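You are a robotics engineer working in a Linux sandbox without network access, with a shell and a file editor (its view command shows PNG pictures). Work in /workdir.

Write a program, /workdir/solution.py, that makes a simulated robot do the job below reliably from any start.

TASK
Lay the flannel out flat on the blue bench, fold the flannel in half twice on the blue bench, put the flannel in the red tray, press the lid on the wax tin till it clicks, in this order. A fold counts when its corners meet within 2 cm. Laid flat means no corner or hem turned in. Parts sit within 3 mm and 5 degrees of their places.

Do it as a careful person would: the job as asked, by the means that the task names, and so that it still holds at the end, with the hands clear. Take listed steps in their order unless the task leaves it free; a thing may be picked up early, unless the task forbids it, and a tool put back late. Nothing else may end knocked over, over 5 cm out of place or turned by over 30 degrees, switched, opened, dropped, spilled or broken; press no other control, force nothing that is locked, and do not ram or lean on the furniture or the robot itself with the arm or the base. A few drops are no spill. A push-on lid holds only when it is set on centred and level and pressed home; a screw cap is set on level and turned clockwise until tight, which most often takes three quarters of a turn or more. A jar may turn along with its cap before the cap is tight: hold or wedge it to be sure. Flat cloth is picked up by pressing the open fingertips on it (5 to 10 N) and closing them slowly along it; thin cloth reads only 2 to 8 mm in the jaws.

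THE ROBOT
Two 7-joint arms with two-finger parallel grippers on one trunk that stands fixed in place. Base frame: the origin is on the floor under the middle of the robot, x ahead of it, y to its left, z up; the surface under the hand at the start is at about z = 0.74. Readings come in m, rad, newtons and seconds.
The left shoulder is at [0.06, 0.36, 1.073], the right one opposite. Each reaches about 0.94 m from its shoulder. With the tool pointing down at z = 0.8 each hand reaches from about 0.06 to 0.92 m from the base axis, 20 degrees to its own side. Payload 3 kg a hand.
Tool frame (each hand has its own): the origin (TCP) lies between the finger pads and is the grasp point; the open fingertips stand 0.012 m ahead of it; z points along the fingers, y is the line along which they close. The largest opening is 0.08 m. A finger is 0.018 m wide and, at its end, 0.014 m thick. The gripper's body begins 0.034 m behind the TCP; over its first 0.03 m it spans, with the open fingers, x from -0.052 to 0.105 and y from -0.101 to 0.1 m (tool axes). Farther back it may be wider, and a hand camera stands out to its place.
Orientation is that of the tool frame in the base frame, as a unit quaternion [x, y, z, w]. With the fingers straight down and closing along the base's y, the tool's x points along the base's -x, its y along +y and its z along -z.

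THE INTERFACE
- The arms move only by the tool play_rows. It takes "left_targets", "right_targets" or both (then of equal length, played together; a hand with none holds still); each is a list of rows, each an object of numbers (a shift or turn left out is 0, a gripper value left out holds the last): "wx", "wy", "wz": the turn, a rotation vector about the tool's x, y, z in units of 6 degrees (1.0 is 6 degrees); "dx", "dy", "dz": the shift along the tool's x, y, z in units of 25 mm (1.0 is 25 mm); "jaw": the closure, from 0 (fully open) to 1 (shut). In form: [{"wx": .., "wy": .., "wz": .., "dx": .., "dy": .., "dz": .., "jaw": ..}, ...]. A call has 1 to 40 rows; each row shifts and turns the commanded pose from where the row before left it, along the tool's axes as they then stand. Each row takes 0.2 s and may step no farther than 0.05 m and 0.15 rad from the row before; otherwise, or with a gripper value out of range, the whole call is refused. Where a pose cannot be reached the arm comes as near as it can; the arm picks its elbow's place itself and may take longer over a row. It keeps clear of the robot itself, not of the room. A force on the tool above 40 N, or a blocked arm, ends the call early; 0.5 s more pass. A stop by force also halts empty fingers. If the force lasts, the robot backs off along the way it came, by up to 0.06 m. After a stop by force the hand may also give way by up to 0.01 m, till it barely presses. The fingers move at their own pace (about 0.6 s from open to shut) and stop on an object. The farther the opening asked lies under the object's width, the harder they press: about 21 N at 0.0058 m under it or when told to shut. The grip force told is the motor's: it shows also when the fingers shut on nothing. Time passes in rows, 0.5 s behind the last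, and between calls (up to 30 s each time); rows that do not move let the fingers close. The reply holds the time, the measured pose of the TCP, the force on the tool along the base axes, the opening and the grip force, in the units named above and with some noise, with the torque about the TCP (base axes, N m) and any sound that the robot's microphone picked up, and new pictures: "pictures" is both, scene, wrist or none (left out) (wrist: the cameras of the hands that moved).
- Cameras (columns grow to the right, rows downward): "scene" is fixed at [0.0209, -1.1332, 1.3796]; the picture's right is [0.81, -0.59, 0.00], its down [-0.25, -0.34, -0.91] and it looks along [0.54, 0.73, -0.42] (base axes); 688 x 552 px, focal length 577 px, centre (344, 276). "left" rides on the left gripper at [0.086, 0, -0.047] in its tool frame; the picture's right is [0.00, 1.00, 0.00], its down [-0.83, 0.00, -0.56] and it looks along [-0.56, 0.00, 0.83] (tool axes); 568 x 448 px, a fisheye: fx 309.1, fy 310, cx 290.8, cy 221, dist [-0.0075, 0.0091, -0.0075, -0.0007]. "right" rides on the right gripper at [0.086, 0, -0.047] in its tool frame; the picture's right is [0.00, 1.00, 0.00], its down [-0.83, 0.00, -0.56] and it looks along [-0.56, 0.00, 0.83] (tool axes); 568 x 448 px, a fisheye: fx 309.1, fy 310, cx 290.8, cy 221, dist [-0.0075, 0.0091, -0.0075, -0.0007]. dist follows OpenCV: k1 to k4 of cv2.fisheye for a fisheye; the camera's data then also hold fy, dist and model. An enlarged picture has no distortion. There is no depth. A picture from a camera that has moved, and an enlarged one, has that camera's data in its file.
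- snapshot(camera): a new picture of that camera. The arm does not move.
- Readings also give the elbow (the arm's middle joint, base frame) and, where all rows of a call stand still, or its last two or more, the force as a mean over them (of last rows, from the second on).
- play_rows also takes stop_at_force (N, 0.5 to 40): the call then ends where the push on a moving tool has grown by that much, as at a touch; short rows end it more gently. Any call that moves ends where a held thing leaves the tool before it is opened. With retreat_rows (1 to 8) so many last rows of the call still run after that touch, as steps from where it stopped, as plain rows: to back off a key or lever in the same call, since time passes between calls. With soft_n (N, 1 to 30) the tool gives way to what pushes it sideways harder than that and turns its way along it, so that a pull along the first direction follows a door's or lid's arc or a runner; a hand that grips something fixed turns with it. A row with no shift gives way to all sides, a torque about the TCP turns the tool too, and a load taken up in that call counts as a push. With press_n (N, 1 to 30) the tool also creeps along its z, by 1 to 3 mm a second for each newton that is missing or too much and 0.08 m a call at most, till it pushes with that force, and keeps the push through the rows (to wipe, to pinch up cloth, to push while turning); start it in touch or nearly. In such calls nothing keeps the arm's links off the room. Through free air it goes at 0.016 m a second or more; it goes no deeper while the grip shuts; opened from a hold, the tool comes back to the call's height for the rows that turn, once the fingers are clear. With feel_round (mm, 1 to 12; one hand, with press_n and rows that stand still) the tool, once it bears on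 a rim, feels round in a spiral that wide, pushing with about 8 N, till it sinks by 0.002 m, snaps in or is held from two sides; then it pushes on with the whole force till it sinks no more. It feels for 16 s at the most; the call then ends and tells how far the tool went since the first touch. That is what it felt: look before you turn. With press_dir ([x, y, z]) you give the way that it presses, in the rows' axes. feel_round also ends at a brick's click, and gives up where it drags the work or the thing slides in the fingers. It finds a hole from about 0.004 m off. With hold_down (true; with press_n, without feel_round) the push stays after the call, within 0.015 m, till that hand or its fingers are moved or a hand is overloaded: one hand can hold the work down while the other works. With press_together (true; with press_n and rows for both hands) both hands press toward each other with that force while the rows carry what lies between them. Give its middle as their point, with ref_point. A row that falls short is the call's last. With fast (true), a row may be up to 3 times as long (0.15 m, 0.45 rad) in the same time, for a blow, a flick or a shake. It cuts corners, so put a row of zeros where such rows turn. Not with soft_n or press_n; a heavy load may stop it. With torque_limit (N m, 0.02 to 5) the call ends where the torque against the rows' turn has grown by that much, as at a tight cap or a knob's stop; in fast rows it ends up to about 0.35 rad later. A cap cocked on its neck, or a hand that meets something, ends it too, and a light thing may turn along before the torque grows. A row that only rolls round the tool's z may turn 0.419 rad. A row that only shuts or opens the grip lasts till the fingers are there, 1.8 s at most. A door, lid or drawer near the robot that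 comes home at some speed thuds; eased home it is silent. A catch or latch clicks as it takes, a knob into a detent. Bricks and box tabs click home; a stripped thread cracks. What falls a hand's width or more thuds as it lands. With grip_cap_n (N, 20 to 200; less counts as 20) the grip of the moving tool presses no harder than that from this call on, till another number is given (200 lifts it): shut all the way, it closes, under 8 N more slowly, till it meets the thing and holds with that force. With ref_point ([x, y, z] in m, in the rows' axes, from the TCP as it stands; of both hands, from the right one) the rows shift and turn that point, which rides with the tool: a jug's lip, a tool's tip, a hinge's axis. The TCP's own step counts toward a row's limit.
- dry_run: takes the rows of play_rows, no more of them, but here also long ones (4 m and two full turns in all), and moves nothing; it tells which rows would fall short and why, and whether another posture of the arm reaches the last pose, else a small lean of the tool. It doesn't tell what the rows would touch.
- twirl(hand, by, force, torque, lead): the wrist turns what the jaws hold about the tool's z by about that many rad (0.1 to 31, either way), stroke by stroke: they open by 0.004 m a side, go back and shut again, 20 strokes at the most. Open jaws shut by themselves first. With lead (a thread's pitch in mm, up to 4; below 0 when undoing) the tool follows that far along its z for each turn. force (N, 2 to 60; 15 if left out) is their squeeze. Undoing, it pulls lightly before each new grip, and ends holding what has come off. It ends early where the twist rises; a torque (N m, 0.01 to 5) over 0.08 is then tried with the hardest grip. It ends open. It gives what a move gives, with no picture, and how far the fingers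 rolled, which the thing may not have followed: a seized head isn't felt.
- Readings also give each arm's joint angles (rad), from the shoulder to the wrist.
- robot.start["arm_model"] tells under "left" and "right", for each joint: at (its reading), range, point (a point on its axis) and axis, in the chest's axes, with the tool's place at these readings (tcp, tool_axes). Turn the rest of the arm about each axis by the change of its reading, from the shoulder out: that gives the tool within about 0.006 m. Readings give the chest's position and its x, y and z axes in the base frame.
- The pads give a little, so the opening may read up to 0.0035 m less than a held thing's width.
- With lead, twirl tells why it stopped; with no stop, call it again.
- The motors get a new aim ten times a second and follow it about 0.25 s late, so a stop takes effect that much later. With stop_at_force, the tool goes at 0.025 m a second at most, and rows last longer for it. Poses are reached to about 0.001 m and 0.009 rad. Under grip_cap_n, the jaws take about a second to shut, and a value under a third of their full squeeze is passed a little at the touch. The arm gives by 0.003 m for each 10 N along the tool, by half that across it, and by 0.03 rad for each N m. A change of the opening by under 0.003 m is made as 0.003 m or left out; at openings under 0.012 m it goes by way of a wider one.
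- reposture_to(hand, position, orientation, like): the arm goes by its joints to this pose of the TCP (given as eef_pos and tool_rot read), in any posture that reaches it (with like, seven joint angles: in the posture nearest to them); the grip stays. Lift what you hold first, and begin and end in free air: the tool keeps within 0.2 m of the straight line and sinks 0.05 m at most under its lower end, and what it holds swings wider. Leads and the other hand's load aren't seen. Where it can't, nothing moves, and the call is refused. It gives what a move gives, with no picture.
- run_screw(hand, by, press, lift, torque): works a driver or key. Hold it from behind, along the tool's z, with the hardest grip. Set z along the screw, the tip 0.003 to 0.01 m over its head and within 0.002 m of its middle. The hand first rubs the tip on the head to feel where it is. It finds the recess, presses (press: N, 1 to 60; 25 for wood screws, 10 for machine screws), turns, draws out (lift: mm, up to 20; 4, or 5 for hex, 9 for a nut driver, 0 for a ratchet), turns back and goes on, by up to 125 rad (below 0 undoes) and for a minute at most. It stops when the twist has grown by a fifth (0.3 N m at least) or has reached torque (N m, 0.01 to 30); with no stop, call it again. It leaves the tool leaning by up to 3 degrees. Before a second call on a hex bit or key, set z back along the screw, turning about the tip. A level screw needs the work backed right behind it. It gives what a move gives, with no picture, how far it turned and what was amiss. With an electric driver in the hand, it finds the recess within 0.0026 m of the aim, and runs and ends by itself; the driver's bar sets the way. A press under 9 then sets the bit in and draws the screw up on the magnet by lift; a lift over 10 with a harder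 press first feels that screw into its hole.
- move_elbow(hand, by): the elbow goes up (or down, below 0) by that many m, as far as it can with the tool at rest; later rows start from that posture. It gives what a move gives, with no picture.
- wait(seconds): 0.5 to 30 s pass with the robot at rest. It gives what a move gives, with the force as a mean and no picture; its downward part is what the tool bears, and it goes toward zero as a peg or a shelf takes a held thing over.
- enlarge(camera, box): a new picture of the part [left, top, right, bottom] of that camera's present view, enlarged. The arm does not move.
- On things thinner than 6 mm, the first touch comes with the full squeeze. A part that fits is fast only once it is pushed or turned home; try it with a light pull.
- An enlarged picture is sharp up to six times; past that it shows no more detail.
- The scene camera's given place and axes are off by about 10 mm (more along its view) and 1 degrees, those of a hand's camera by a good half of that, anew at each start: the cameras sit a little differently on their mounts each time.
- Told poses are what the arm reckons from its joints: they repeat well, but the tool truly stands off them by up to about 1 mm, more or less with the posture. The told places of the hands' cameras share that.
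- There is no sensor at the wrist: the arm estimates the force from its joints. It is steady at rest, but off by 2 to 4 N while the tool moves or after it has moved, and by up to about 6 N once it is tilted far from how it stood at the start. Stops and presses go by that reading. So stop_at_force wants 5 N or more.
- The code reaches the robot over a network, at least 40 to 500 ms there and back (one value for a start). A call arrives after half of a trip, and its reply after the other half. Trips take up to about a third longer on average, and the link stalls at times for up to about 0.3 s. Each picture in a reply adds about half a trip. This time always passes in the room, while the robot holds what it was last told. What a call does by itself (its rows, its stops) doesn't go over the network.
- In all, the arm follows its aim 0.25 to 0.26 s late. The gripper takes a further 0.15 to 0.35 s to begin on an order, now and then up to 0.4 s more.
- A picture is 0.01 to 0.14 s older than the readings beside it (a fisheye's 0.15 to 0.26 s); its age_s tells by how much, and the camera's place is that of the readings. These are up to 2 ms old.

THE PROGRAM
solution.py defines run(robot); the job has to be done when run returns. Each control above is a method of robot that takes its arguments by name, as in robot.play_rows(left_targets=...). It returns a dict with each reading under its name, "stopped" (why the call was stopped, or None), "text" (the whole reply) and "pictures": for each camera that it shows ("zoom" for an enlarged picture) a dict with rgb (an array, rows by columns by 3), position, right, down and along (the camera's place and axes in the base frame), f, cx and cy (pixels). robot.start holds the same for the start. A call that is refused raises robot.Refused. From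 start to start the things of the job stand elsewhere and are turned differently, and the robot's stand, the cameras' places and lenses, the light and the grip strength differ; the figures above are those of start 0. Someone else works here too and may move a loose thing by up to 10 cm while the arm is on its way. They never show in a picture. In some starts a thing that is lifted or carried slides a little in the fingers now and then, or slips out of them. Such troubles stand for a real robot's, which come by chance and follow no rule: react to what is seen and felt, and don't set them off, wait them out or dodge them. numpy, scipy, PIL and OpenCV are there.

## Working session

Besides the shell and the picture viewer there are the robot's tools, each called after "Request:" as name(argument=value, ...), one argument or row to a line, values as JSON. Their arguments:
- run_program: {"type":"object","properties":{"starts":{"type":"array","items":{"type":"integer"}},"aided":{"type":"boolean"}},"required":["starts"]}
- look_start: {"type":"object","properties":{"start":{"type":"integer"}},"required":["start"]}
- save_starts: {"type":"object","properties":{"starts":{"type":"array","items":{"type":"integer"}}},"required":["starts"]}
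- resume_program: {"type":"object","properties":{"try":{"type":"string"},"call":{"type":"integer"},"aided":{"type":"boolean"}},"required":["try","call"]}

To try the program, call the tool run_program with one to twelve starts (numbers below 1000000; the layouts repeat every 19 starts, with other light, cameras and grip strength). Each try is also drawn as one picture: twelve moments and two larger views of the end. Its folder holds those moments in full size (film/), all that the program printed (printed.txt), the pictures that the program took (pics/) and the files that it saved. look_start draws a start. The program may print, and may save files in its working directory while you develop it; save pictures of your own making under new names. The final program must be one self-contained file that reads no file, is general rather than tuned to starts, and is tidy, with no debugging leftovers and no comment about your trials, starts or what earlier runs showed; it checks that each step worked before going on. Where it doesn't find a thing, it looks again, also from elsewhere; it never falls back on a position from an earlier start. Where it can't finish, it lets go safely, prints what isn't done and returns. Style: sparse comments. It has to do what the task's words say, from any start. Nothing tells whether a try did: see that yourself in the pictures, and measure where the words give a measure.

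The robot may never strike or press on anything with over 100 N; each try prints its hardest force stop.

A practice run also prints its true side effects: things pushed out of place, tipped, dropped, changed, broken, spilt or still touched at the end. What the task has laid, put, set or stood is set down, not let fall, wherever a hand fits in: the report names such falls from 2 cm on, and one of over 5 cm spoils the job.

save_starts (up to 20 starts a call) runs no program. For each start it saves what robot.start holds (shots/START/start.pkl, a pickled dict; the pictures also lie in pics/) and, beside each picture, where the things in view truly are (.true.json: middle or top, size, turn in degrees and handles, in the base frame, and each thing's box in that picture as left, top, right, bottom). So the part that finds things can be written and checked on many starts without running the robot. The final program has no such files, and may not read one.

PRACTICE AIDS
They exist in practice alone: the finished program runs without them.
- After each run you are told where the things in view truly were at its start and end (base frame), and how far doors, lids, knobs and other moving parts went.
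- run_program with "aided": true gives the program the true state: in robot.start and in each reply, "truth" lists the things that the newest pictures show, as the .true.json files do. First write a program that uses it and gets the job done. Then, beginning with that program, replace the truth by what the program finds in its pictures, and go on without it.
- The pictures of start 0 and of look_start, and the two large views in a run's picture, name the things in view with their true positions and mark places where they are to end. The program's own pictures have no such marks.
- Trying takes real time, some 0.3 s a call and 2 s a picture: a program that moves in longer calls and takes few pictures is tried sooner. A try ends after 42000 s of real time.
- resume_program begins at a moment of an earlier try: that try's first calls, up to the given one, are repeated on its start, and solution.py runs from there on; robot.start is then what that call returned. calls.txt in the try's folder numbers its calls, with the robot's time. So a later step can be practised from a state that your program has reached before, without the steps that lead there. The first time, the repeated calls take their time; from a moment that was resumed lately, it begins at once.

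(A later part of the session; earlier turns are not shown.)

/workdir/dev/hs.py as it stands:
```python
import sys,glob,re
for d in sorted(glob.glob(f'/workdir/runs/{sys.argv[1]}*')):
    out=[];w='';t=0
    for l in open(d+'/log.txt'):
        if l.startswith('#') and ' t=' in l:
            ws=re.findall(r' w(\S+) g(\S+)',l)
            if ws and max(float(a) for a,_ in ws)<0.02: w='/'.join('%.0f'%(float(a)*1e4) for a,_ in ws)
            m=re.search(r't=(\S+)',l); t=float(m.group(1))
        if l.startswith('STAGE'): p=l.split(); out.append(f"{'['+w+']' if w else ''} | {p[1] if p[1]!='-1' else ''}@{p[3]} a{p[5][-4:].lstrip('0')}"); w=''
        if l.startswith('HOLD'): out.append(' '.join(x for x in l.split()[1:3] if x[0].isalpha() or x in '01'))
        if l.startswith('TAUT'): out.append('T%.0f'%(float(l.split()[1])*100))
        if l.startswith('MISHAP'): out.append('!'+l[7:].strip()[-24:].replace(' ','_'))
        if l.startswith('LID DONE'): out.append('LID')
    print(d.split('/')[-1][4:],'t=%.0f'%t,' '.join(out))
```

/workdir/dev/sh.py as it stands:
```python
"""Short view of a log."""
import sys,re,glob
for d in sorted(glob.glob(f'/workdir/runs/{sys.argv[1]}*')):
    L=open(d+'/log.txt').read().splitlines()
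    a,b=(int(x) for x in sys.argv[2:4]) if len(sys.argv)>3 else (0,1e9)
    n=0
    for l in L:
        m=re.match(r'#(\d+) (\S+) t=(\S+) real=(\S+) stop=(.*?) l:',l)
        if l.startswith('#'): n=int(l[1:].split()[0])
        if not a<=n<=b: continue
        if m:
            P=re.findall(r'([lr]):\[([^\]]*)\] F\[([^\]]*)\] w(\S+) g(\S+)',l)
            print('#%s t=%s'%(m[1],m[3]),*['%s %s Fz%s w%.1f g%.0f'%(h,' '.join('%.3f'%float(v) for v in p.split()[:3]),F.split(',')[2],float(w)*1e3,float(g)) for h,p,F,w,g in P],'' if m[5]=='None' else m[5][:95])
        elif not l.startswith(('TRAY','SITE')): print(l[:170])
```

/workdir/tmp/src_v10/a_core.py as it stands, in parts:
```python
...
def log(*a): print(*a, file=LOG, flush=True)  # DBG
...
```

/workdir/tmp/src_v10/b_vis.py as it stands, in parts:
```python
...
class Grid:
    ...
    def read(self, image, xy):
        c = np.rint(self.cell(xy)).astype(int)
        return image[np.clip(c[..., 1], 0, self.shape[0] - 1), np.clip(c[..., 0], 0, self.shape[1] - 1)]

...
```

```bash
cd /workdir; python3 dev/hs.py 060 | sed 's/a_pinch_has_missed/MISS/g; s/_layer_has_stayed_behind/LAYER/g; s/se_is_wedged_in_the_jaws/WEDGE/g; s/ T[0-9]* \[[0-9/]*\]//g'
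```

```text
start114 t=565  | @5 a.29 rim !MISS [6/27] | @16 a.27 rim | @33 a.74 hem | 0@54 a.99 fold 0 !MISS [22/0] | @65 a.94 whole | 0@85 a1.02 fold 0 !MISS [0/27] | @96 a.93 whole | @116 a.99 whole | 0@136 a1.02 fold 0 [26/29] | 1@151 a.51 fold 1 [35/51] | 2@175 a.25 stow [45/62] | 3@193 a.26 LID
start115 t=312  | @5 a.33 rim | @20 a.61 hem | @39 a.91 whole | 0@59 a1.01 fold 0 [18/24] | 1@73 a.51 fold 1 [34/50] | 2@96 a.25 stow [48/54] | 3@115 a.26 LID
start118 t=2232  | @5 a.27 rim | @20 a.49 rim !MISS [25/0] | @44 a.44 rim | @60 a.50 rim | @77 a.46 rim | @93 a.50 rim | @109 a.35 rim | @125 a.26 shake left  | @137 a.33 rim | @152 a.49 rim | @168 a.48 hem | @192 a.47 hem | @212 a.42 hem | @239 a.51 shake left  | @252 a.26 rim | @268 a.27 rim | @284 a.32 rim | @300 a.59 hem | @326 a.85 hem | @346 a.97 wipe right [0/0] | 0@358 a.99 fold 0 [22/25] | @373 a.51 whole | @394 a1.00 wipe left [0/0] | @405 a.97 hem | @425 a1.00 whole | @446 a1.01 wipe left [0/0] | 0@461 a1.01 fold 0 [25/25] | 1@476 a.51 fold 1 [36/50] | 2@504 a.25 stow [43/50] | @524 a.27 rim | @541 a.51 rim | @557 a.50 rim | @582 a.42 rim | @599 a.39 hem | @625 a.41 hem | @644 a.73 hem | @664 a.80 whole | @688 a1.01 wipe right [0/0] | @699 a1.02 hem | @719 a.98 hem over | @735 a.88 hem | @757 a.98 whole | @777 a1.00 hem | 0@798 a1.00 fold 0 !MISS [0/25] | @809 a.95 whole | @832 a.98 wipe left [0/0] | 0@843 a1.00 fold 0 [22/25] | 1@857 a.51 fold 1 [36/43] | 2@883 a.25 stow [43/54] | 3@901 a.26 LID
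start119 t=417  | @5 a.28 rim | @27 a.29 rim !and_has_lost_the_flannel [51/0] | @45 a.19 rim | @60 a.35 rim | @78 a.66 hem | @97 a.98 whole | 0@118 a1.02 fold 0 [27/24] | 1@134 a.51 fold 1 [35/43] | 2@158 a.26 stow [43/43] | 3@177 a.26 LID
start121 t=1075  | @5 a.24 rim | @27 a.27 rim | @43 a.69 rim | @59 a.80 whole | @80 a1.00 whole | @99 a1.00 wipe right [0/0] | @109 a1.00 hem | @129 a.99 wipe right [0/0] | @142 a1.00 whole | @163 a1.01 wipe right [0/0] | 0@179 a1.01 fold 0 [18/25] | @207 a.50 whole | @231 a.47 rim | @247 a.74 hem | @266 a.84 hem | @292 a.94 wipe right [0/0] | @303 a.95 hem over | @327 a.79 hem | @349 a1.02 hem | @369 a1.02 whole over | @384 a.87 hem | 0@404 a1.00 fold 0 [25/25] | 1@424 a.50 fold 1 [36/53] | 2@450 a.25 stow [45/58] | 3@468 a.26 LID
start124 t=337  | @5 a.29 rim | @20 a.64 hem | @39 a.81 whole | @61 a.94 whole | 0@79 a.99 fold 0 [22/26] | 1@95 a.51 fold 1 [39/46] | 2@120 a.25 stow [43/53] | 3@138 a.26 LID
start125 t=743  | @5 a.28 rim | @19 a.52 rim | @34 a.49 hem | @56 a.67 rim | @72 a.76 whole | 0@93 a1.00 fold 0 [23/23] | 1@109 a.50 fold 1 !and_has_lost_the_flannel [17/0] | @132 a.46 whole | @151 a1.01 whole again | 0@173 a1.02 fold 0 [26/20] | 1@188 a.50 fold 1 !MISS  | @201 a.47 whole | 0@221 a1.02 fold 0 !MISS [0/22] | @233 a.93 hem | 0@255 a1.03 fold 0 [26/26] | 1@270 a.52 fold 1 [35/48] | 2@294 a.26 stow [46/58] | 3@313 a.26 LID
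start127 t=2404  | @5 a.30 rim | @19 a.29 rim | @37 a.66 rim | @55 a.69 hem | @74 a1.01 hem | @94 a1.00 wipe right !n_the_way_of_the_fingers [0/0] | @106 a1.01 hem | @125 a1.00 hem over | @140 a.91 rim | @156 a.91 hem | @175 a.98 wipe left [0/0] | @184 a.98 hem | @204 a.98 wipe left [0/0] | @214 a.98 hem !MISS [0/25] | @225 a.95 rim | @241 a.91 hem | @261 a.83 hem | @282 a.97 whole | 0@301 a1.02 fold 0 [22/29] | @315 a.51 hem | @335 a1.02 hem !MISS [0/25] | @344 a.95 hem | @364 a.96 hem | 0@382 a1.02 fold 0 [25/25] | 1@396 a.51 hem | 0@427 a1.02 fold 0 [25/18] | @442 a.51 hem | @461 a.57 rim | @477 a.47 hem | @497 a.42 rim | @512 a.48 rim | @528 a.72 hem | @547 a1.00 whole | 0@566 a1.02 fold 0 [25/29] | 1@580 a.51 fold 1 !n_the_way_of_the_fingers  | @597 a.51 shake right !n_the_way_of_the_fingers  | @623 a.52 hem | @646 a.57 rim | @662 a.53 whole !MISS [25/0] | @672 a.54 rim !and_has_lost_the_flannel [0/29] | @689 a.28 rim | @704 a.62 hem | @723 a.92 hem !MISS [25/0] | @733 a.87 hem | @753 a.93 hem | @771 a1.00 whole over | @786 a.91 rim | @810 a.78 whole !MISS [25/0] | @821 a.76 whole | @843 a.91 hem !MISS [25/0] | @853 a.88 hem | 0@872 a1.00 fold 0 !MISS [18/0] | @883 a.93 hem | @904 a1.01 wipe left [0/0] | 0@913 a1.01 fold 0 [25/25] | 1@928 a.51 whole | @959 a1.01 wipe left [0/0] | 0@968 a1.01 fold 0 [25/25] | 1@982 a.51 whole | @1014 a1.02 wipe left
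start128 t=907  | @5 a.22 shake right  | @17 a.34 rim | @34 a.53 hem | @53 a.81 hem | @77 a.83 hem | @98 a.87 hem | @119 a.85 hem | @139 a.91 hem | @158 a.89 hem | @178 a.93 hem | 0@200 a1.00 fold 0 [18/26] | @216 a.51 hem | @236 a.51 whole | @257 a.95 whole | @276 a.99 whole | 0@296 a1.02 fold 0 [26/26] | 1@311 a.52 fold 1 !the_flannel_has_moved  | 1@315 a.51 fold 1 [32/46] | 2@339 a.25 stow [46/50] | 3@358 a.26 LID
start129 t=2394  | @5 a.27 rim | @21 a.51 rim | @36 a.45 rim | @51 a.42 rim | @67 a.32 rim | @82 a.31 rim | @98 a.36 rim | @114 a.40 shake left  | @127 a.34 hem | @147 a.34 rim | @164 a.42 rim | @180 a.66 rim !_is_now_the_measured_one [29/18] | @200 a.23 rim | @222 a.39 rim | @238 a.59 hem | 0@257 a.97 fold 0 [18/26] | @272 a.50 whole | 0@290 a1.00 fold 0 [26/18] | @306 a.51 whole | @327 a.98 whole | @346 a.98 wipe left [0/0] | 0@356 a.99 fold 0 [26/26] | 1@372 a.50 fold 1 !and_has_lost_the_flannel [34/0] | @392 a.43 whole | 0@411 a1.00 fold 0 [26/26] | 1@426 a.51 fold 1 !and_has_lost_the_flannel [38/0] | @446 a.42 whole | @465 a.50 rim | @481 a.71 hem | @500 a1.01 hem | @519 a1.00 wipe right [0/0] | @528 a1.01 whole over | @543 a.87 hem | @561 a1.00 whole | @580 a.96 wipe left [0/0] | @589 a.96 hem | 0@608 a.99 fold 0 [22/18] | @623 a.50 whole | 0@642 a1.01 fold 0 [26/26] | 1@657 a.51 fold 1 !and_has_lost_the_flannel [35/0] | @677 a.42 hem | @697 a.54 rim | @719 a.50 rim | @735 a.84 whole | @754 a.97 hem | @774 a1.01 whole over | @788 a.88 hem | @807 a1.00 wipe left [0/0] | 0@817 a1.00 fold 0 [26/26] | 1@833 a.50 fold 1 !and_has_lost_the_flannel [38/0] | @855 a.44 whole | @874 a.99 whole | @893 a.95 hem | @913 a.98 whole | @933 a1.01 whole again over | @948 a.82 hem | @969 a.93 whole | @987 a.97 hem | @1007 a1.00 whole over | @1021 a.90 hem T19
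start131 t=596  | @5 a.31 rim | @21 a.53 hem | @50 a.88 hem | @69 a1.03 whole | 0@88 a1.02 fold 0 [27/18] | @103 a.50 whole | @121 a.63 hem | @141 a.99 whole | @160 a.97 whole | 0@180 a1.02 fold 0 [26/26] | 1@195 a.51 fold 1 [35/50] | 2@219 a.25 stow [46/61] | 3@237 a.26 LID
start132 t=2522  | @5 a.30 rim | @21 a.38 rim | @37 a.70 whole | @56 a.98 whole | 0@76 a1.02 fold 0 [25/25] | @91 a.50 hem | 0@110 a.99 fold 0 [25/17] | @125 a.50 hem | @150 a.50 rim | @165 a.48 rim | @181 a.35 rim | @197 a.27 shake right  | @211 a.35 hem | @232 a.53 hem | @251 a.97 hem | @272 a.87 whole | @299 a.80 hem | @325 a.90 hem | @346 a.94 hem | @364 a.98 hem | @385 a.96 wipe left [9/0] | @396 a.96 hem | @417 a1.00 hem over | @433 a.88 hem | @453 a.90 whole | @472 a.96 hem | @493 a1.01 wipe left [0/0] | @502 a.94 hem | @522 a1.01 wipe right [0/0] | 0@532 a1.01 fold 0 [25/17] | 1@546 a.50 fold 1 [40/55] | 2@570 a.26 stow [46/53] | @588 a.27 rim | @605 a.32 rim | @620 a.32 rim | @641 a.64 hem | @668 a.96 hem | @686 a.99 hem | @706 a1.00 wipe right [0/0] | @721 a1.00 hem | @741 a1.01 wipe left [0/0] | 0@755 a1.00 fold 0 [27/25] | 1@770 a.51 fold 1 !an_arm_fell_short [38/44] | @802 a.18 rim | @818 a.35 rim !an_arm_fell_short [25/19] | @843 a.41 hem | @862 a.78 hem | 0@881 a.99 fold 0 !MISS [25/0] | @891 a.94 hem | @921 a1.00 whole | @941 a1.00 wipe right [0/0] | @952 a1.01 whole again | @974 a.86 whole | @994 a.80 whole | @1024 a.98 whole again | @1054 a.95 hem | @1074 a.98 wipe right [0/0] | @1084 a.99 whole | 0@1103 a1.00 fold 0 !MISS [25/0] | @1119 a.94 whole again T26
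```

```bash
cd /workdir; cat > dev/f0.py <<'E'
import glob,re,sys
for d in sorted(x for p in sys.argv[1:] for x in glob.glob(f'/workdir/runs/{p}*')):
    L=open(d+'/log.txt').read().splitlines(); on=False
    for l in L:
        if l.startswith('HOLD fold 0'): on=True; hold=re.sub(r'\s+',' ',l[12:]); w=''; out=''
        if on and l.startswith('#') and ' t=' in l:
            ws=re.findall(r' w(\S+) g(\S+)',l)
            if ws and max(float(a) for a,_ in ws)<0.02: w='/'.join('%.0f'%(float(a)*1e4) for a,_ in ws)
        if on and l.startswith('MISHAP'): on=False
        if on and l.startswith('SHAPE 1'):
            off=[float(x)*1e3 for x in re.search(r'off \[(.*?)\]',l).group(1).split()]; out='off '+' '.join('%3.0f'%x for x in off)+' stray %4.1f blunt %4.1f'%tuple(float(x)*1e3 for x in re.search(r'stray (\S+) blunt (\S+)',l).groups())
        if on and l.startswith('RIDGE'): out+=' '+l[:10]
        if on and l.startswith('STAGE'): on=False; print(d.split('start')[1],'@%4s'%l.split()[3],'%2s'%l.split()[1],w,out,'turn %.0f'%float(hold.split(']')[1].split()[0]))
E
python3 dev/f0.py 060
```

```text
114 @ 151  1 26/29 off   5   1   6   1 stray  2.6 blunt  3.6 RIDGE 4.6  turn 5
115 @  73  1 18/24 off   2  -1   9   1 stray  8.4 blunt 11.5 RIDGE 4.2  turn -2
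118 @ 373 -1 22/25 off   5  -0   1  -2 stray  5.1 blunt  5.4 RIDGE 9.8  turn -4
118 @ 476  1 25/25 off   4  -0   3   2 stray  3.7 blunt  5.3 RIDGE 4.3  turn -0
118 @ 857  1 22/25 off   3  -1   4   2 stray  3.7 blunt  5.5 RIDGE 4.1  turn 1
119 @ 134  1 27/24 off   1   1   5   1 stray  5.7 blunt  7.9 RIDGE 4.1  turn -90
121 @ 207 -1 18/25 off  -0   0  -1  -0 stray  4.0 blunt  5.3 RIDGE 38.4 turn -84
121 @ 424  1 25/25 off   3   1  -0  -1 stray  4.2 blunt  6.0 RIDGE 4.8  turn -90
124 @  95  1 22/26 off   1   1   3  -0 stray  2.8 blunt  3.9 RIDGE 3.9  turn 1
125 @ 109  1 23/23 off  -3  -2   6  -1 stray  6.2 blunt  6.0 RIDGE 4.0  turn 0
125 @ 188  1 26/20 off  -4   1   7  -3 stray  4.1 blunt  5.8 RIDGE 3.8  turn -1
125 @ 270  1 26/26 off   6   2   6   1 stray  3.1 blunt  4.3 RIDGE 4.0  turn -0
127 @ 315 -1 22/29 off  12   4   5  -5 stray  7.6 blunt 10.1 RIDGE 18.0 turn 20
127 @ 396  1 25/25 off   5   1  -1   2 stray  6.1 blunt  6.4 RIDGE 4.5  turn -1
127 @ 442 -1 25/18 off   9   3   6  -2 stray  9.1 blunt 12.7 RIDGE 14.2 turn 17
127 @ 580  1 25/29 off   4   0   7   1 stray  4.3 blunt  5.6 RIDGE 4.6  turn 19
127 @ 928  1 25/25 off  -0   2   5  -2 stray  5.0 blunt  4.9 RIDGE 4.4  turn 16
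127 @ 982  1 25/25 off   0   3   9  -6 stray  5.1 blunt  5.5 RIDGE 4.5  turn 21
128 @ 216 -1 18/26 off  16  -2  -3  -1 stray  8.9 blunt 10.7 turn 93
128 @ 311  1 26/26 off   6   1   5   1 stray  3.6 blunt  5.3 RIDGE 4.5  turn 91
129 @ 272 -1 18/26 off   8   3  -2  -7 stray 13.0 blunt 14.5 turn 3
129 @ 306 -1 26/18 off   4   1  -2   1 stray 15.3 blunt 20.8 turn -86
129 @ 372  1 26/26 off   2  -3  -2   0 stray  4.1 blunt  3.6 RIDGE 4.6  turn -86
129 @ 426  1 26/26 off   1  -2   3   1 stray  3.6 blunt  5.2 RIDGE 4.3  turn 0
129 @ 623 -1 22/18 off   7  -4  -1   1 stray 10.5 blunt 13.7 turn 1
129 @ 657  1 26/26 off   2  -2   4   1 stray  4.2 blunt  6.3 RIDGE 4.8  turn -1
129 @ 833  1 26/26 off   2  -1   1   0 stray  5.0 blunt  7.1 RIDGE 4.8  turn -89
131 @ 103 -1 27/18 off   9  -7   1   2 stray  8.3 blunt 11.7 RIDGE 8.7  turn -1
131 @ 195  1 26/26 off   6  -1   4   1 stray  4.6 blunt  5.7 RIDGE 4.6  turn -90
132 @  91 -1 25/25 off   3   0  -1  -3 stray 29.2 blunt  4.6 turn 9
132 @ 125 -1 25/17 off  11   4  -8  -2 stray 29.5 blunt 18.8 turn 18
132 @ 546  1 25/17 off   5  -2  -2   1 stray  4.4 blunt  5.3 RIDGE 5.7  turn 0
132 @ 770  1 27/25 off   4  -1   2  -1 stray  4.0 blunt  6.1 RIDGE 4.8  turn 88
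```

```bash
cd /workdir; python3 dev/sh.py 060_start129 372 388 | cut -c1-190; python3 dev/sh.py 060_start129 657 672 | grep -v TORQUE | cut -c1-190;  echo; python3 dev/sh.py 060_start124 95 112 | grep -v TORQUE| cut -c1-190
```

```text
#372 t=867.6 l 0.440 0.031 1.081 Fz 3.0 w45.1 g0 r 0.440 -0.271 1.080 Fz 1.5 w45.0 g0 
SHAPE 1 off [ 0.0019 -0.0026 -0.0024  0.0004] stray 0.0041 blunt 0.0036 skew 0.0003 area 0.501 [[0.364, 0.042], [0.386, -0.29], [0.548, -0.278], [0.53, 0.049]]
RIDGE 4.6 [0.0028 0.0036 0.0003 0.0021]
STAGE 1 call 372 area 0.50
#373 dry 31 every row is in reach
STATE 23 call 373 area 0.50 [(92, 1.5, 0.18, (332, 161)), (92, 1.2, 0.18, (162, 329)), (84, 1.8, 0.4, (330, 165)), (86, 0.8, 0.21, (164, 331))]
HOLD fold 1 [ 0.4603 -0.1188] -86.54975897789431 to [ 0.51 -0.03] 0
#374 t=871.0 l 0.532 -0.114 0.838 Fz 2.1 w45.1 g0 r 0.387 -0.123 0.839 Fz 1.4 w45.0 g0 
#375 t=872.2 l 0.534 -0.114 0.767 Fz 1.3 w45.1 g0 r 0.387 -0.124 0.840 Fz 1.8 w45.0 g0 
#376 t=873.4 l 0.534 -0.114 0.755 Fz 4.3 w45.1 g0 r 0.387 -0.124 0.840 Fz 1.9 w45.0 g0 
    TORQUE [0.08, -0.17, -0.04] [-0.13, 0.07, -0.08]
#377 t=874.6 l 0.534 -0.115 0.755 Fz 7.5 w45.1 g0 r 0.387 -0.124 0.840 Fz 2.0 w45.0 g0 
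    TORQUE [0.13, -0.17, -0.01] [-0.15, 0.07, -0.08]
#378 t=883.6 l 0.534 -0.115 0.755 Fz 6.9 w3.4 g23 r 0.387 -0.124 0.840 Fz 2.0 w45.0 g0 
    TORQUE [-0.07, -0.11, -0.05] [-0.14, 0.09, -0.09]
#379 t=884.4 l 0.532 -0.113 0.775 Fz -0.3 w3.4 g23 r 0.387 -0.124 0.840 Fz 1.5 w45.0 g0 
FIRST 0.0034 0.0026
#380 t=885.3 l 0.533 -0.116 0.795 Fz 0.2 w3.4 g23 r 0.387 -0.123 0.768 Fz 2.1 w45.0 g0 
#381 t=886.1 l 0.533 -0.113 0.808 Fz 1.9 w3.4 g23 r 0.387 -0.123 0.770 Fz 1.2 w45.0 g0 
#382 t=888.9 l 0.533 -0.114 0.808 Fz 2.0 w3.4 g23 r 0.387 -0.123 0.770 Fz 1.2 w10.1 g0 
#383 t=890.1 l 0.533 -0.115 0.767 Fz 1.9 w3.4 g23 r 0.387 -0.124 0.764 Fz 3.1 w10.1 g0 
#384 t=891.1 l 0.533 -0.114 0.758 Fz 3.3 w3.4 g23 r 0.388 -0.123 0.757 Fz 2.7 w10.1 g0 
#385 t=892.2 l 0.533 -0.114 0.757 Fz 3.9 w3.4 g23 r 0.388 -0.123 0.755 Fz 4.3 w10.1 g0 
    TORQUE [-0.05, 0.01, 0.1] [-0.35, 0.13, -0.06]
#386 t=893.4 l 0.533 -0.114 0.757 Fz 3.9 w3.4 g23 r 0.388 -0.123 0.755 Fz 5.5 w10.1 g0 
    TORQUE [-0.06, 0.0, 0.11] [-0.37, 0.08, -0.04]
#387 t=894.6 l 0.533 -0.114 0.757 Fz 3.7 w3.4 g23 r 0.388 -0.123 0.755 Fz 6.5 w0.0 g18 
    TORQUE [-0.07, 0.01, 0.1] [-0.37, 0.1, -0.04]
#388 t=895.5 l 0.533 -0.114 0.813 Fz 1.7 w3.4 g23 r 0.388 -0.123 0.813 Fz 0.4 w0.0 g18 
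MISHAP a hand has lost the flannel
#657 t=1516.7 l 0.441 0.030 1.081 Fz 2.0 w45.3 g0 r 0.439 -0.270 1.080 Fz 2.2 w45.1 g0 
SHAPE 1 off [ 0.0025 -0.0017  0.0041  0.0011] stray 0.0042 blunt 0.0063 skew 0.0006 area 0.508 [[0.365, 0.043], [0.386, -0.289], [0.549, -0.28], [0.531, 0.054]]
RIDGE 4.8 [0.0039 0.0063 0.001  0.0022]
STAGE 1 call 657 area 0.51
#658 dry 31 every row is in reach
STATE 40 call 658 area 0.51 [(110, 2.2, 0.36, False), (94, 1.6, 0.17, (160, 331)), (95, 1.4, 0.21, (331, 163)), (102, 1.0, 0.09, (164, 327))]
HOLD fold 1 [ 0.4611 -0.1177] -86.46114096834917 to [ 0.51 -0.03] 0
#659 t=1520.8 l 0.534 -0.113 0.839 Fz 2.6 w45.3 g0 r 0.389 -0.122 0.839 Fz 2.7 w45.1 g0 
#660 t=1522.0 l 0.535 -0.113 0.766 Fz 3.5 w45.3 g0 r 0.388 -0.122 0.839 Fz 2.1 w45.1 g0 
#661 t=1523.2 l 0.535 -0.113 0.755 Fz 5.5 w45.3 g0 r 0.388 -0.122 0.839 Fz 1.9 w45.1 g0 
#662 t=1524.4 l 0.534 -0.113 0.755 Fz 8.7 w45.3 g0 r 0.388 -0.122 0.839 Fz 1.9 w45.1 g0 
#663 t=1528.5 l 0.535 -0.114 0.755 Fz 8.4 w3.5 g23 r 0.388 -0.122 0.839 Fz 1.9 w45.1 g0 
#664 t=1529.8 l 0.534 -0.113 0.777 Fz 2.1 w3.5 g21 r 0.389 -0.122 0.839 Fz 1.7 w45.1 g0 
FIRST 0.0035 0.0026
#665 t=1530.9 l 0.535 -0.112 0.794 Fz 1.6 w3.5 g22 r 0.387 -0.123 0.769 Fz 3.3 w45.1 g0 
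#666 t=1531.7 l 0.534 -0.114 0.809 Fz 2.0 w3.5 g22 r 0.388 -0.123 0.769 Fz 1.4 w45.1 g0 
#667 t=1535.2 l 0.534 -0.114 0.809 Fz 1.8 w3.5 g22 r 0.388 -0.122 0.769 Fz 1.3 w10.2 g0 
#668 t=1536.4 l 0.535 -0.114 0.767 Fz 3.7 w3.5 g22 r 0.388 -0.122 0.765 Fz 2.1 w10.2 g0 
#669 t=1537.6 l 0.534 -0.113 0.755 Fz 3.2 w3.5 g22 r 0.387 -0.122 0.757 Fz 3.4 w10.1 g0 
#670 t=1538.8 l 0.534 -0.112 0.755 Fz 3.0 w3.5 g22 r 0.387 -0.122 0.756 Fz 3.9 w10.1 g0 
#671 t=1539.9 l 0.534 -0.112 0.755 Fz 3.1 w3.5 g22 r 0.387 -0.122 0.756 Fz 5.8 w10.1 g0 
#672 t=1541.3 l 0.534 -0.112 0.755 Fz 3.0 w3.5 g22 r 0.388 -0.122 0.755 Fz 5.4 w0.0 g15 

#95 t=204.1 l 0.472 0.036 1.080 Fz 2.1 w45.1 g0 r 0.473 -0.263 1.080 Fz 0.6 w45.1 g0 
SHAPE 1 off [ 0.0008  0.0011  0.0026 -0.0004] stray 0.0028 blunt 0.0039 skew 0.0049 area 0.508 [[0.571, -0.279], [0.573, 0.052], [0.407, 0.056], [0.407, -0.276]]
RIDGE 3.9 [0.0008 0.0033 0.0036 0.0039]
STAGE 1 call 95 area 0.51
#96 dry 33 every row is in reach
STATE 6 call 96 area 0.51 [(97, 1.6, 0.33, (328, 162)), (95, 1.2, 0.18, (163, 326)), (95, 1.9, 0.21, (325, 163)), (89, 2.0, 0.18, (162, 328))]
HOLD fold 1 [ 0.4928 -0.1118] -91.224731060359 to [ 0.556 -0.03 ] 0
#97 t=207.7 l 0.567 -0.113 0.840 Fz 0.4 w45.1 g0 r 0.420 -0.110 0.841 Fz 1.6 w45.1 g0 
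#98 t=209.3 l 0.567 -0.114 0.767 Fz 0.1 w45.1 g0 r 0.420 -0.110 0.841 Fz 1.1 w45.1 g0 
#99 t=210.7 l 0.567 -0.113 0.755 Fz 2.0 w45.1 g0 r 0.420 -0.110 0.841 Fz 0.5 w45.1 g0 stopped in row 3 (left hand): the force on the tool changed by as much as was asked; the comman
#100 t=211.9 l 0.567 -0.113 0.755 Fz 9.0 w45.2 g1 r 0.420 -0.110 0.841 Fz 0.5 w45.1 g0 
#101 t=215.0 l 0.568 -0.114 0.755 Fz 9.0 w4.9 g14 r 0.420 -0.110 0.841 Fz 0.5 w45.1 g0 
#102 t=216.3 l 0.566 -0.112 0.775 Fz 1.5 w3.6 g22 r 0.420 -0.110 0.841 Fz 0.8 w45.1 g0 
FIRST 0.0036 0.0026
#103 t=217.3 l 0.567 -0.114 0.794 Fz 0.3 w3.6 g21 r 0.419 -0.110 0.769 Fz 0.9 w45.1 g0 
#104 t=218.0 l 0.567 -0.113 0.809 Fz 1.2 w3.6 g22 r 0.419 -0.110 0.769 Fz 0.4 w45.1 g0 
#105 t=220.4 l 0.567 -0.113 0.809 Fz 1.5 w3.6 g22 r 0.419 -0.111 0.769 Fz 0.6 w9.9 g0 
#106 t=221.6 l 0.567 -0.114 0.767 Fz 5.3 w3.6 g22 r 0.418 -0.110 0.764 Fz 2.1 w9.9 g1 
#107 t=222.8 l 0.566 -0.114 0.766 Fz 1.1 w3.6 g22 r 0.418 -0.110 0.761 Fz 1.9 w9.9 g1 stopped in row 3 (left hand): the force on the tool changed by as much as was asked; the comman
#108 t=223.9 l 0.567 -0.114 0.766 Fz 1.2 w3.6 g22 r 0.419 -0.110 0.759 Fz 2.3 w9.9 g0 
#109 t=225.1 l 0.567 -0.114 0.766 Fz 1.2 w3.6 g22 r 0.419 -0.110 0.757 Fz 1.1 w9.9 g0 
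#110 t=226.3 l 0.567 -0.114 0.766 Fz 1.3 w3.6 g22 r 0.420 -0.110 0.755 Fz 2.5 w9.9 g0 
#111 t=227.4 l 0.567 -0.114 0.766 Fz 1.3 w3.6 g22 r 0.420 -0.110 0.755 Fz 6.0 w9.9 g0 
#112 t=228.6 l 0.567 -0.114 0.766 Fz 1.3 w3.6 g22 r 0.420 -0.110 0.755 Fz 6.7 w4.7 g22 
```

```bash
cd /workdir; wc -l src/*; cat src/a_core.py
```

```text
  333 src/a_core.py
  171 src/b_vis.py
  270 src/c_find.py
  246 src/d_plan.py
  635 src/e_job.py
  151 src/f_lid.py
   18 src/g_run.py
 1824 total
"""Spread a flannel, fold it twice, put it in the tray and press the lid on the wax tin."""
from contextlib import suppress
from functools import cached_property
from itertools import product

import cv2
import numpy as np
from scipy.ndimage import gaussian_filter1d, maximum_filter1d
from scipy.optimize import least_squares
from scipy.spatial.transform import Rotation
import time, pickle  # DBG
LOG = open('log.txt', 'a')  # DBG
def log(*a): print(*a, file=LOG, flush=True)  # DBG
np.set_printoptions(precision=4, suppress=True, linewidth=200, legacy='1.25')  # DBG

HANDS = ('left', 'right')
SIDE = {'left': 1, 'right': -1}
SHOULDER = {'left': np.array([0.06, 0.36, 1.073]), 'right': np.array([0.06, -0.36, 1.073])}

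BENCH, BENCH_DEPTH = 0.74, 0.675
TOUCH = BENCH + 0.014
HOVER, LOOK, HANG = 0.84, 1.08, 1.2
CLOTH = 0.33
PINCH, GATHER = 0.045, 0.021
TRAY_RIM, TRAY_FLOOR, TRAY_SIZE = 0.03, 0.004, 0.245
TIN_HEIGHT, TIN_RADIUS = 0.027, 0.026
LID_HEIGHT, LID_RADIUS, LID_RING = 0.012, 0.028, 0.019


class GiveUp(Exception):
    pass


class Mishap(Exception):
    """A step went wrong; the robot has to let go and look again."""


# ---------------------------------------------------------------- geometry

def norm(v):
    return np.linalg.norm(v, axis=-1)


def unit(v):
    v = np.asarray(v, float)
    return v / (norm(v)[..., None] + 1e-12)


def cross(a, b):
    return a[..., 0] * b[..., 1] - a[..., 1] * b[..., 0]


def heading(degrees):
    a = np.radians(degrees)
    return np.stack([np.cos(a), np.sin(a)], -1)


def bearing(v):
    return np.degrees(np.arctan2(v[..., 1], v[..., 0]))


def wrap(angle, period=360.0):
    return (angle + period / 2) % period - period / 2


def fit_line(points):
    """Middle, direction (from first to last) and scatter of points."""
    middle = points.mean(0)
    _, s, vt = np.linalg.svd(points - middle, full_matrices=False)
    return middle, vt[0] * np.sign(vt[0] @ (points[-1] - points[0])), s[1] / np.sqrt(len(points))


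def meet(a, b):
    return a[0] + a[1] * cross(b[0] - a[0], b[1]) / (cross(a[1], b[1]) + 1e-9)


def to_segment(p, a, b):
    t = np.clip(((p - a) * (b - a)).sum(-1) / (((b - a) ** 2).sum(-1) + 1e-12), 0, 1)
    return norm(p - a - t[..., None] * (b - a))


# ---------------------------------------------------------------- arms

def pose(xy, z, yaw, lean=0.0):
    """Fingers down, or leaning ahead; at yaw 0 they close along y with the camera on the robot's side."""
    return np.array([xy[0], xy[1], z, yaw, lean], float)


def attitude(p, splay):
    return Rotation.from_euler('YZY', [-p[4], p[3], 180 - splay], degrees=True)


def spare_reach(hand, xy, z, lean=0.0):
    """How much farther the wrist could go from the shoulder, or toward it."""
    pointing = np.array([np.sin(np.radians(lean)), 0, -np.cos(np.radians(lean))])
    v = np.concatenate([xy, np.full(xy.shape[:-1] + (1,), z)], -1) - 0.207 * pointing - SHOULDER[hand]
    along = v @ pointing
    stretch = np.hypot(norm(v - along[..., None] * pointing) - 0.088, along)
    return np.minimum(0.715 - stretch, (stretch - 0.195) / 3)


def easy_yaw(hand, xy):
    """The yaw in the middle of the wrist's range."""
    return bearing(xy - SHOULDER[hand][:2]) - 45 * SIDE[hand]


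def yaw_ok(hand, p):
    return abs(p[3] - easy_yaw(hand, p[:2])) <= 145


def leaning(hand, p, spare=0.015):
    """The pose, leaning as far as the arm needs to reach it; less is allowed near the bench."""
    leans = np.outer(np.arange(0, np.interp(p[2] - TOUCH, [0.01, 0.04, 0.13], [1, 21, 41]), 2), [1, -1]).ravel()
    return np.r_[p[:4], max(leans, key=lambda lean: min(spare_reach(hand, p[:2], p[2], lean), spare))]


def body_gap(a, b):
    """The gap between two grippers' bodies and cameras, seen from above."""
    def boxes(p):
        x, y = -heading(p[3]), heading(p[3] + 90)
        return [p[:2] + np.array([u * x + v * y for u in us for v in (-w, w)])
                for us, w in (((-0.052, 0.04), 0.102), ((0.0, 0.11), 0.04))]
    axes = heading(np.array([a[3], a[3] + 90, b[3], b[3] + 90])).T
    return min(np.maximum((p @ axes).min(0) - (q @ axes).max(0), (q @ axes).min(0) - (p @ axes).max(0)).max()
               for p in boxes(a) for q in boxes(b))


def arm_gap(left, right):
    """The least distance from one hand to the other arm, seen from above; below 0 where the arms cross."""
    def beside(hand, shoulder, other):
        behind = ((other - hand) * unit(other - shoulder)).sum(-1)
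        return to_segment(hand, shoulder, other) - 0.012 * np.clip(behind / 0.04, 0, 1)

    sl, sr = (SHOULDER[h][:2] for h in HANDS)
    gap = np.minimum(beside(left, sr, right), beside(right, sl, left))
    return np.where((cross(right - sr, left - sr) > 0) | (cross(left - sl, right - sl) < 0), gap, -gap)


class Pair:
    """Two hands as one frame: middle, turn (0: the left hand lies along +y), span and each hand's yaw in it."""

    def __init__(self, middle, turn, span, yaws):
        self.middle, self.turn, self.span, self.yaws = np.array(middle[:2], float), turn, span, np.array(yaws, float)

    @classmethod
    def of(cls, left, right):
        turn = wrap(bearing(left[:2] - right[:2]) - 90)
        return cls((left[:2] + right[:2]) / 2, turn, norm(left[:2] - right[:2]), [left[3] - turn, right[3] - turn])

    def but(self, **changes):
        return Pair(**{**vars(self), **changes})

    def slack(self):
        """How much cloth the two pinches draw from between the hands."""
        return GATHER * np.abs(np.cos(np.radians(self.yaws))).sum()

    def gap(self):
        return body_gap(*self.at(0).values())

    def like(self, other):
        return all(norm(a[:2] - b[:2]) < 0.02 and abs(a[3] - b[3]) < 20 for a, b in zip(self.at(0).values(), other.at(0).values()))

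    def toward(self, other, share):
        return Pair(**{k: v + (vars(other)[k] - v) * share for k, v in vars(self).items()})

    def at(self, z):
        return {h: pose(self.middle + SIDE[h] * self.span / 2 * heading(self.turn + 90), z, self.turn + yaw)
                for h, yaw in zip(HANDS, self.yaws)}

    def clear(self):
        left, right = self.at(0).values()
        return self.gap() > 0.01 and arm_gap(left[:2], right[:2]) > 0.128 and yaw_ok('left', left) and yaw_ok('right', right)

    def sweep(self, other, z, other_z):
        """Poses on the way to another pair."""
        turns = np.abs(other.turn - self.turn + np.r_[0, other.yaws - self.yaws])
        shifts = [norm(a[:3] - b[:3]) for a, b in zip(self.at(z).values(), other.at(other_z).values())]
        n = int(max(turns.max() / 8, max(shifts) / 0.043)) + 1
        return [self.toward(other, k / n).at(z + (other_z - z) * k / n) for k in range(1, n + 1)]


class Arms:
    def __init__(self, robot):
        self.robot = robot
        self.state = dict(robot.start)
        self.clicked = False
        # Tilts both hands toward their cameras, which keeps the wrists apart over a narrow span.
        self.splay = 0.0
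        self.count = 0  # DBG

    def call(self, name, **arguments):
        t = time.time()  # DBG
        try:
            reply = getattr(self.robot, name)(**arguments)
        except self.robot.Refused as refusal:
            log('REFUSED', name, refusal)  # DBG
            raise Mishap(f'a move was refused ({refusal})') from None
        self.state.update(reply)
        self.clicked |= any(sound in reply['text'] for sound in ('heard: snap', 'heard: click'))
        self.count += 1  # DBG
        s = self.state  # DBG
        log(f"#{self.count} {name} t={s['t']} real={time.time() - t:.1f} stop={str(reply.get('stopped'))[:150]}", *[f"{h[0]}:{self.pose(h)} F{s[h + '_contact_force']} w{s[h + '_grip_width']} g{s[h + '_gripper_force']}" for h in HANDS], *[np.round(s[h + '_joint angles'], 1) for h in HANDS if reply['pictures'] or name == 'reposture_to'])  # DBG
        max(s[h + '_contact_force'][2] for h in HANDS) > 3.5 and min(self.place(h)[2] for h in HANDS) < 0.775 and log('    TORQUE', *[s[h + '_ft_torque'] for h in HANDS])  # DBG
        [log('    TRUE', o['own_corners'], o['lies_open'], o['top_z']) for o in reply.get('truth') or [] if o['name'] == 'flannel' and reply['pictures']]  # DBG
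        [log('    TEXT', l[:300]) for l in reply['text'].splitlines() if any(w in l for w in ('sound', 'click', 'thud', 'heard', 'felt', 'short', 'slid'))]  # DBG
        self.truth = {**getattr(self, 'truth', {}), **{o['name']: o for o in reply.get('truth') or []}}  # DBG
        return reply

    def place(self, hand):
        return np.array(self.state[hand + '_eef_pos'], float)

    def rotation(self, hand):
        return Rotation.from_quat(self.state[hand + '_tool_rot'])

    def width(self, hand):
        return self.state[hand + '_grip_width']

    def force(self, hand):
        return np.array(self.state[hand + '_contact_force'], float)

    def pose(self, hand):
        upright = self.rotation(hand) * Rotation.from_euler('y', self.splay, degrees=True)
        pointing = upright.apply([0, 0, 1])
        lean = np.degrees(np.arctan2(pointing[0], -pointing[2]))
        closing = (Rotation.from_euler('y', lean, degrees=True) * upright).apply([0, 1, 0])
        easy = easy_yaw(hand, self.place(hand)[:2])
        return np.r_[self.place(hand), wrap(bearing(closing) - 90 - easy) + easy, lean]

    def above(self, hand, z):
        """The hand's pose, raised to z if it is lower."""
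        p = self.pose(hand)
        return np.r_[p[:2], max(p[2], z), p[3:]]

    def pair(self):
        return Pair.of(*map(self.pose, HANDS))

    def height(self):
        return np.mean([self.place(h)[2] for h in HANDS])

    def rows(self, path, step=0.047, twist=8.3):
        """Rows for each hand along a list of {hand: pose}."""
        last = {h: self.pose(h) for h in path[0]}
        at = {h: (self.place(h), self.rotation(h)) for h in last}
        rows = {h: [] for h in last}
        for goal in path:
            n = max(max(norm(goal[h][:3] - last[h][:3]) / step, norm(goal[h][3:] - last[h][3:]) / twist) for h in last)
            n = max(1, int(np.ceil(n)))
            for h in last:
                for k in range(1, n + 1):
                    p = last[h] + (goal[h] - last[h]) * k / n
                    back = at[h][1].inv()
                    shift = back.apply(p[:3] - at[h][0]) / 0.025
                    turn = (back * attitude(p, self.splay)).as_rotvec(degrees=True) / 6
                    turn *= min(1, 1.03 * twist / 6 / (norm(turn) + 1e-9))
                    rows[h].append(dict(zip(('dx', 'dy', 'dz', 'wx', 'wy', 'wz'), map(float, (*shift, *turn)))))
                    at[h] = (p[:3], at[h][1] * Rotation.from_rotvec(turn * 6, degrees=True))
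            last = goal
        return rows

    def play(self, rows, pictures=None, **options):
        n = len(next(iter(rows.values())))
        for first in range(0, n, 40):
            if pictures and first + 40 >= n:
                options['pictures'] = pictures
            reply = self.call('play_rows', **{h + '_targets': r[first:first + 40] for h, r in rows.items()}, **options)
            if reply['stopped']:
                break
        return reply

    def move(self, *path, step=0.047, opening=None, rest=0, spare=0.015, **options):
        """Goes along a list of {hand: pose}; the reply counts as stopped where the hands fell short."""
        rows = self.rows([{h: leaning(h, p, spare) for h, p in goal.items()} for goal in path], step)
        for r in rows.values():
            r += [dict(dx=0.0) for _ in range(rest)]
            if opening is not None:
                r[0]['jaw'] = closure(opening)
        reply = self.play(rows, **options)
        if not reply['stopped'] and max(norm(self.place(h) - p[:3]) for h, p in path[-1].items()) > 0.015:
            reply = {**reply, 'stopped': 'an arm fell short'}
        return reply

    def can(self, *path):
        """Whether the arms would get along a path."""
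        path = path[::-(len(path) // 36 + 1)][::-1]
        rows = self.rows([{h: leaning(h, p) for h, p in goal.items()} for goal in path], 1.0, 170)
        reply = self.robot.dry_run(**{h + '_targets': r for h, r in rows.items()})
        self.count += 1  # DBG
        log(f'#{self.count} dry', len(path), reply['text'][:230].replace('\n', ' | '))  # DBG
        return 'fall short' not in reply['text']

    def elbows_out(self):
        """Turns the shoulders outward, which keeps the forearms apart; the hands stay where they are."""
        for hand in HANDS:
            angles = np.array(self.state[hand + '_joint angles'], float)
            turn = -SIDE[hand] * np.radians(bearing(self.place(hand) - SHOULDER[hand])) - 0.8 - angles[0]
            if abs(turn) > 0.3:
                with suppress(Mishap):
                    self.call('reposture_to', hand=hand, like=(angles + [turn, 0, -turn, 0, 0, 0, 0]).tolist(),
                              position=self.place(hand).tolist(), orientation=self.rotation(hand).as_quat().tolist())

    def part(self):
        """Moves the hands away from each other, one at a time, the one that reaches farther first."""
        for hand in sorted(HANDS, key=lambda h: -norm(self.place(h) - SHOULDER[h])):
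            outward = heading(bearing(self.place(hand) - SHOULDER[hand]) + 100 * SIDE[hand])
            self.move({hand: self.pose(hand) + np.r_[0.04 * outward, 0.03, 0, 0]})

    def stay(self, hands, rows, **options):
        return self.play({h: [dict(dx=0.0)] * rows for h in hands}, **options)

    def jaws(self, hands, opening, **options):
        return self.play({h: [dict(jaw=closure(opening))] for h in hands}, **options)

    def jaws_beside(self, hands, opening, side, step=0.005):
        """Opens or shuts the jaws while the finger on one side stays where it is."""
        n = int(max(abs(opening - self.width(h)) for h in hands) / step) + 1
        rows = {}
        for h in hands:
            shift = np.sign(self.rotation(h).apply([0, 1, 0])[:2] @ side) * (self.width(h) - max(opening, 0.004)) / 2
            openings = np.r_[np.linspace(self.width(h), opening, n + 1)[1:], opening]
            rows[h] = [dict(jaw=closure(o), dy=float(shift / n / 0.025 * (k > 0))) for k, o in enumerate(openings)]
        return self.play(rows, grip_cap_n=200)

    def slide(self, places, force):
        """Slides pressed fingertips to new places."""
        shifts = {h: np.r_[p[:2] - self.place(h)[:2], 0] for h, p in places.items()}
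        n = int(max(map(norm, shifts.values())) / 0.005)
        if n:
            steps = {h: self.rotation(h).inv().apply(shift) / 0.025 / n for h, shift in shifts.items()}
            self.play({h: [dict(dx=float(d[0]), dy=float(d[1]))] * n for h, d in steps.items()}, press_n=force)


def closure(opening):
    return float(np.clip(1 - opening / 0.08, 0, 1))
```

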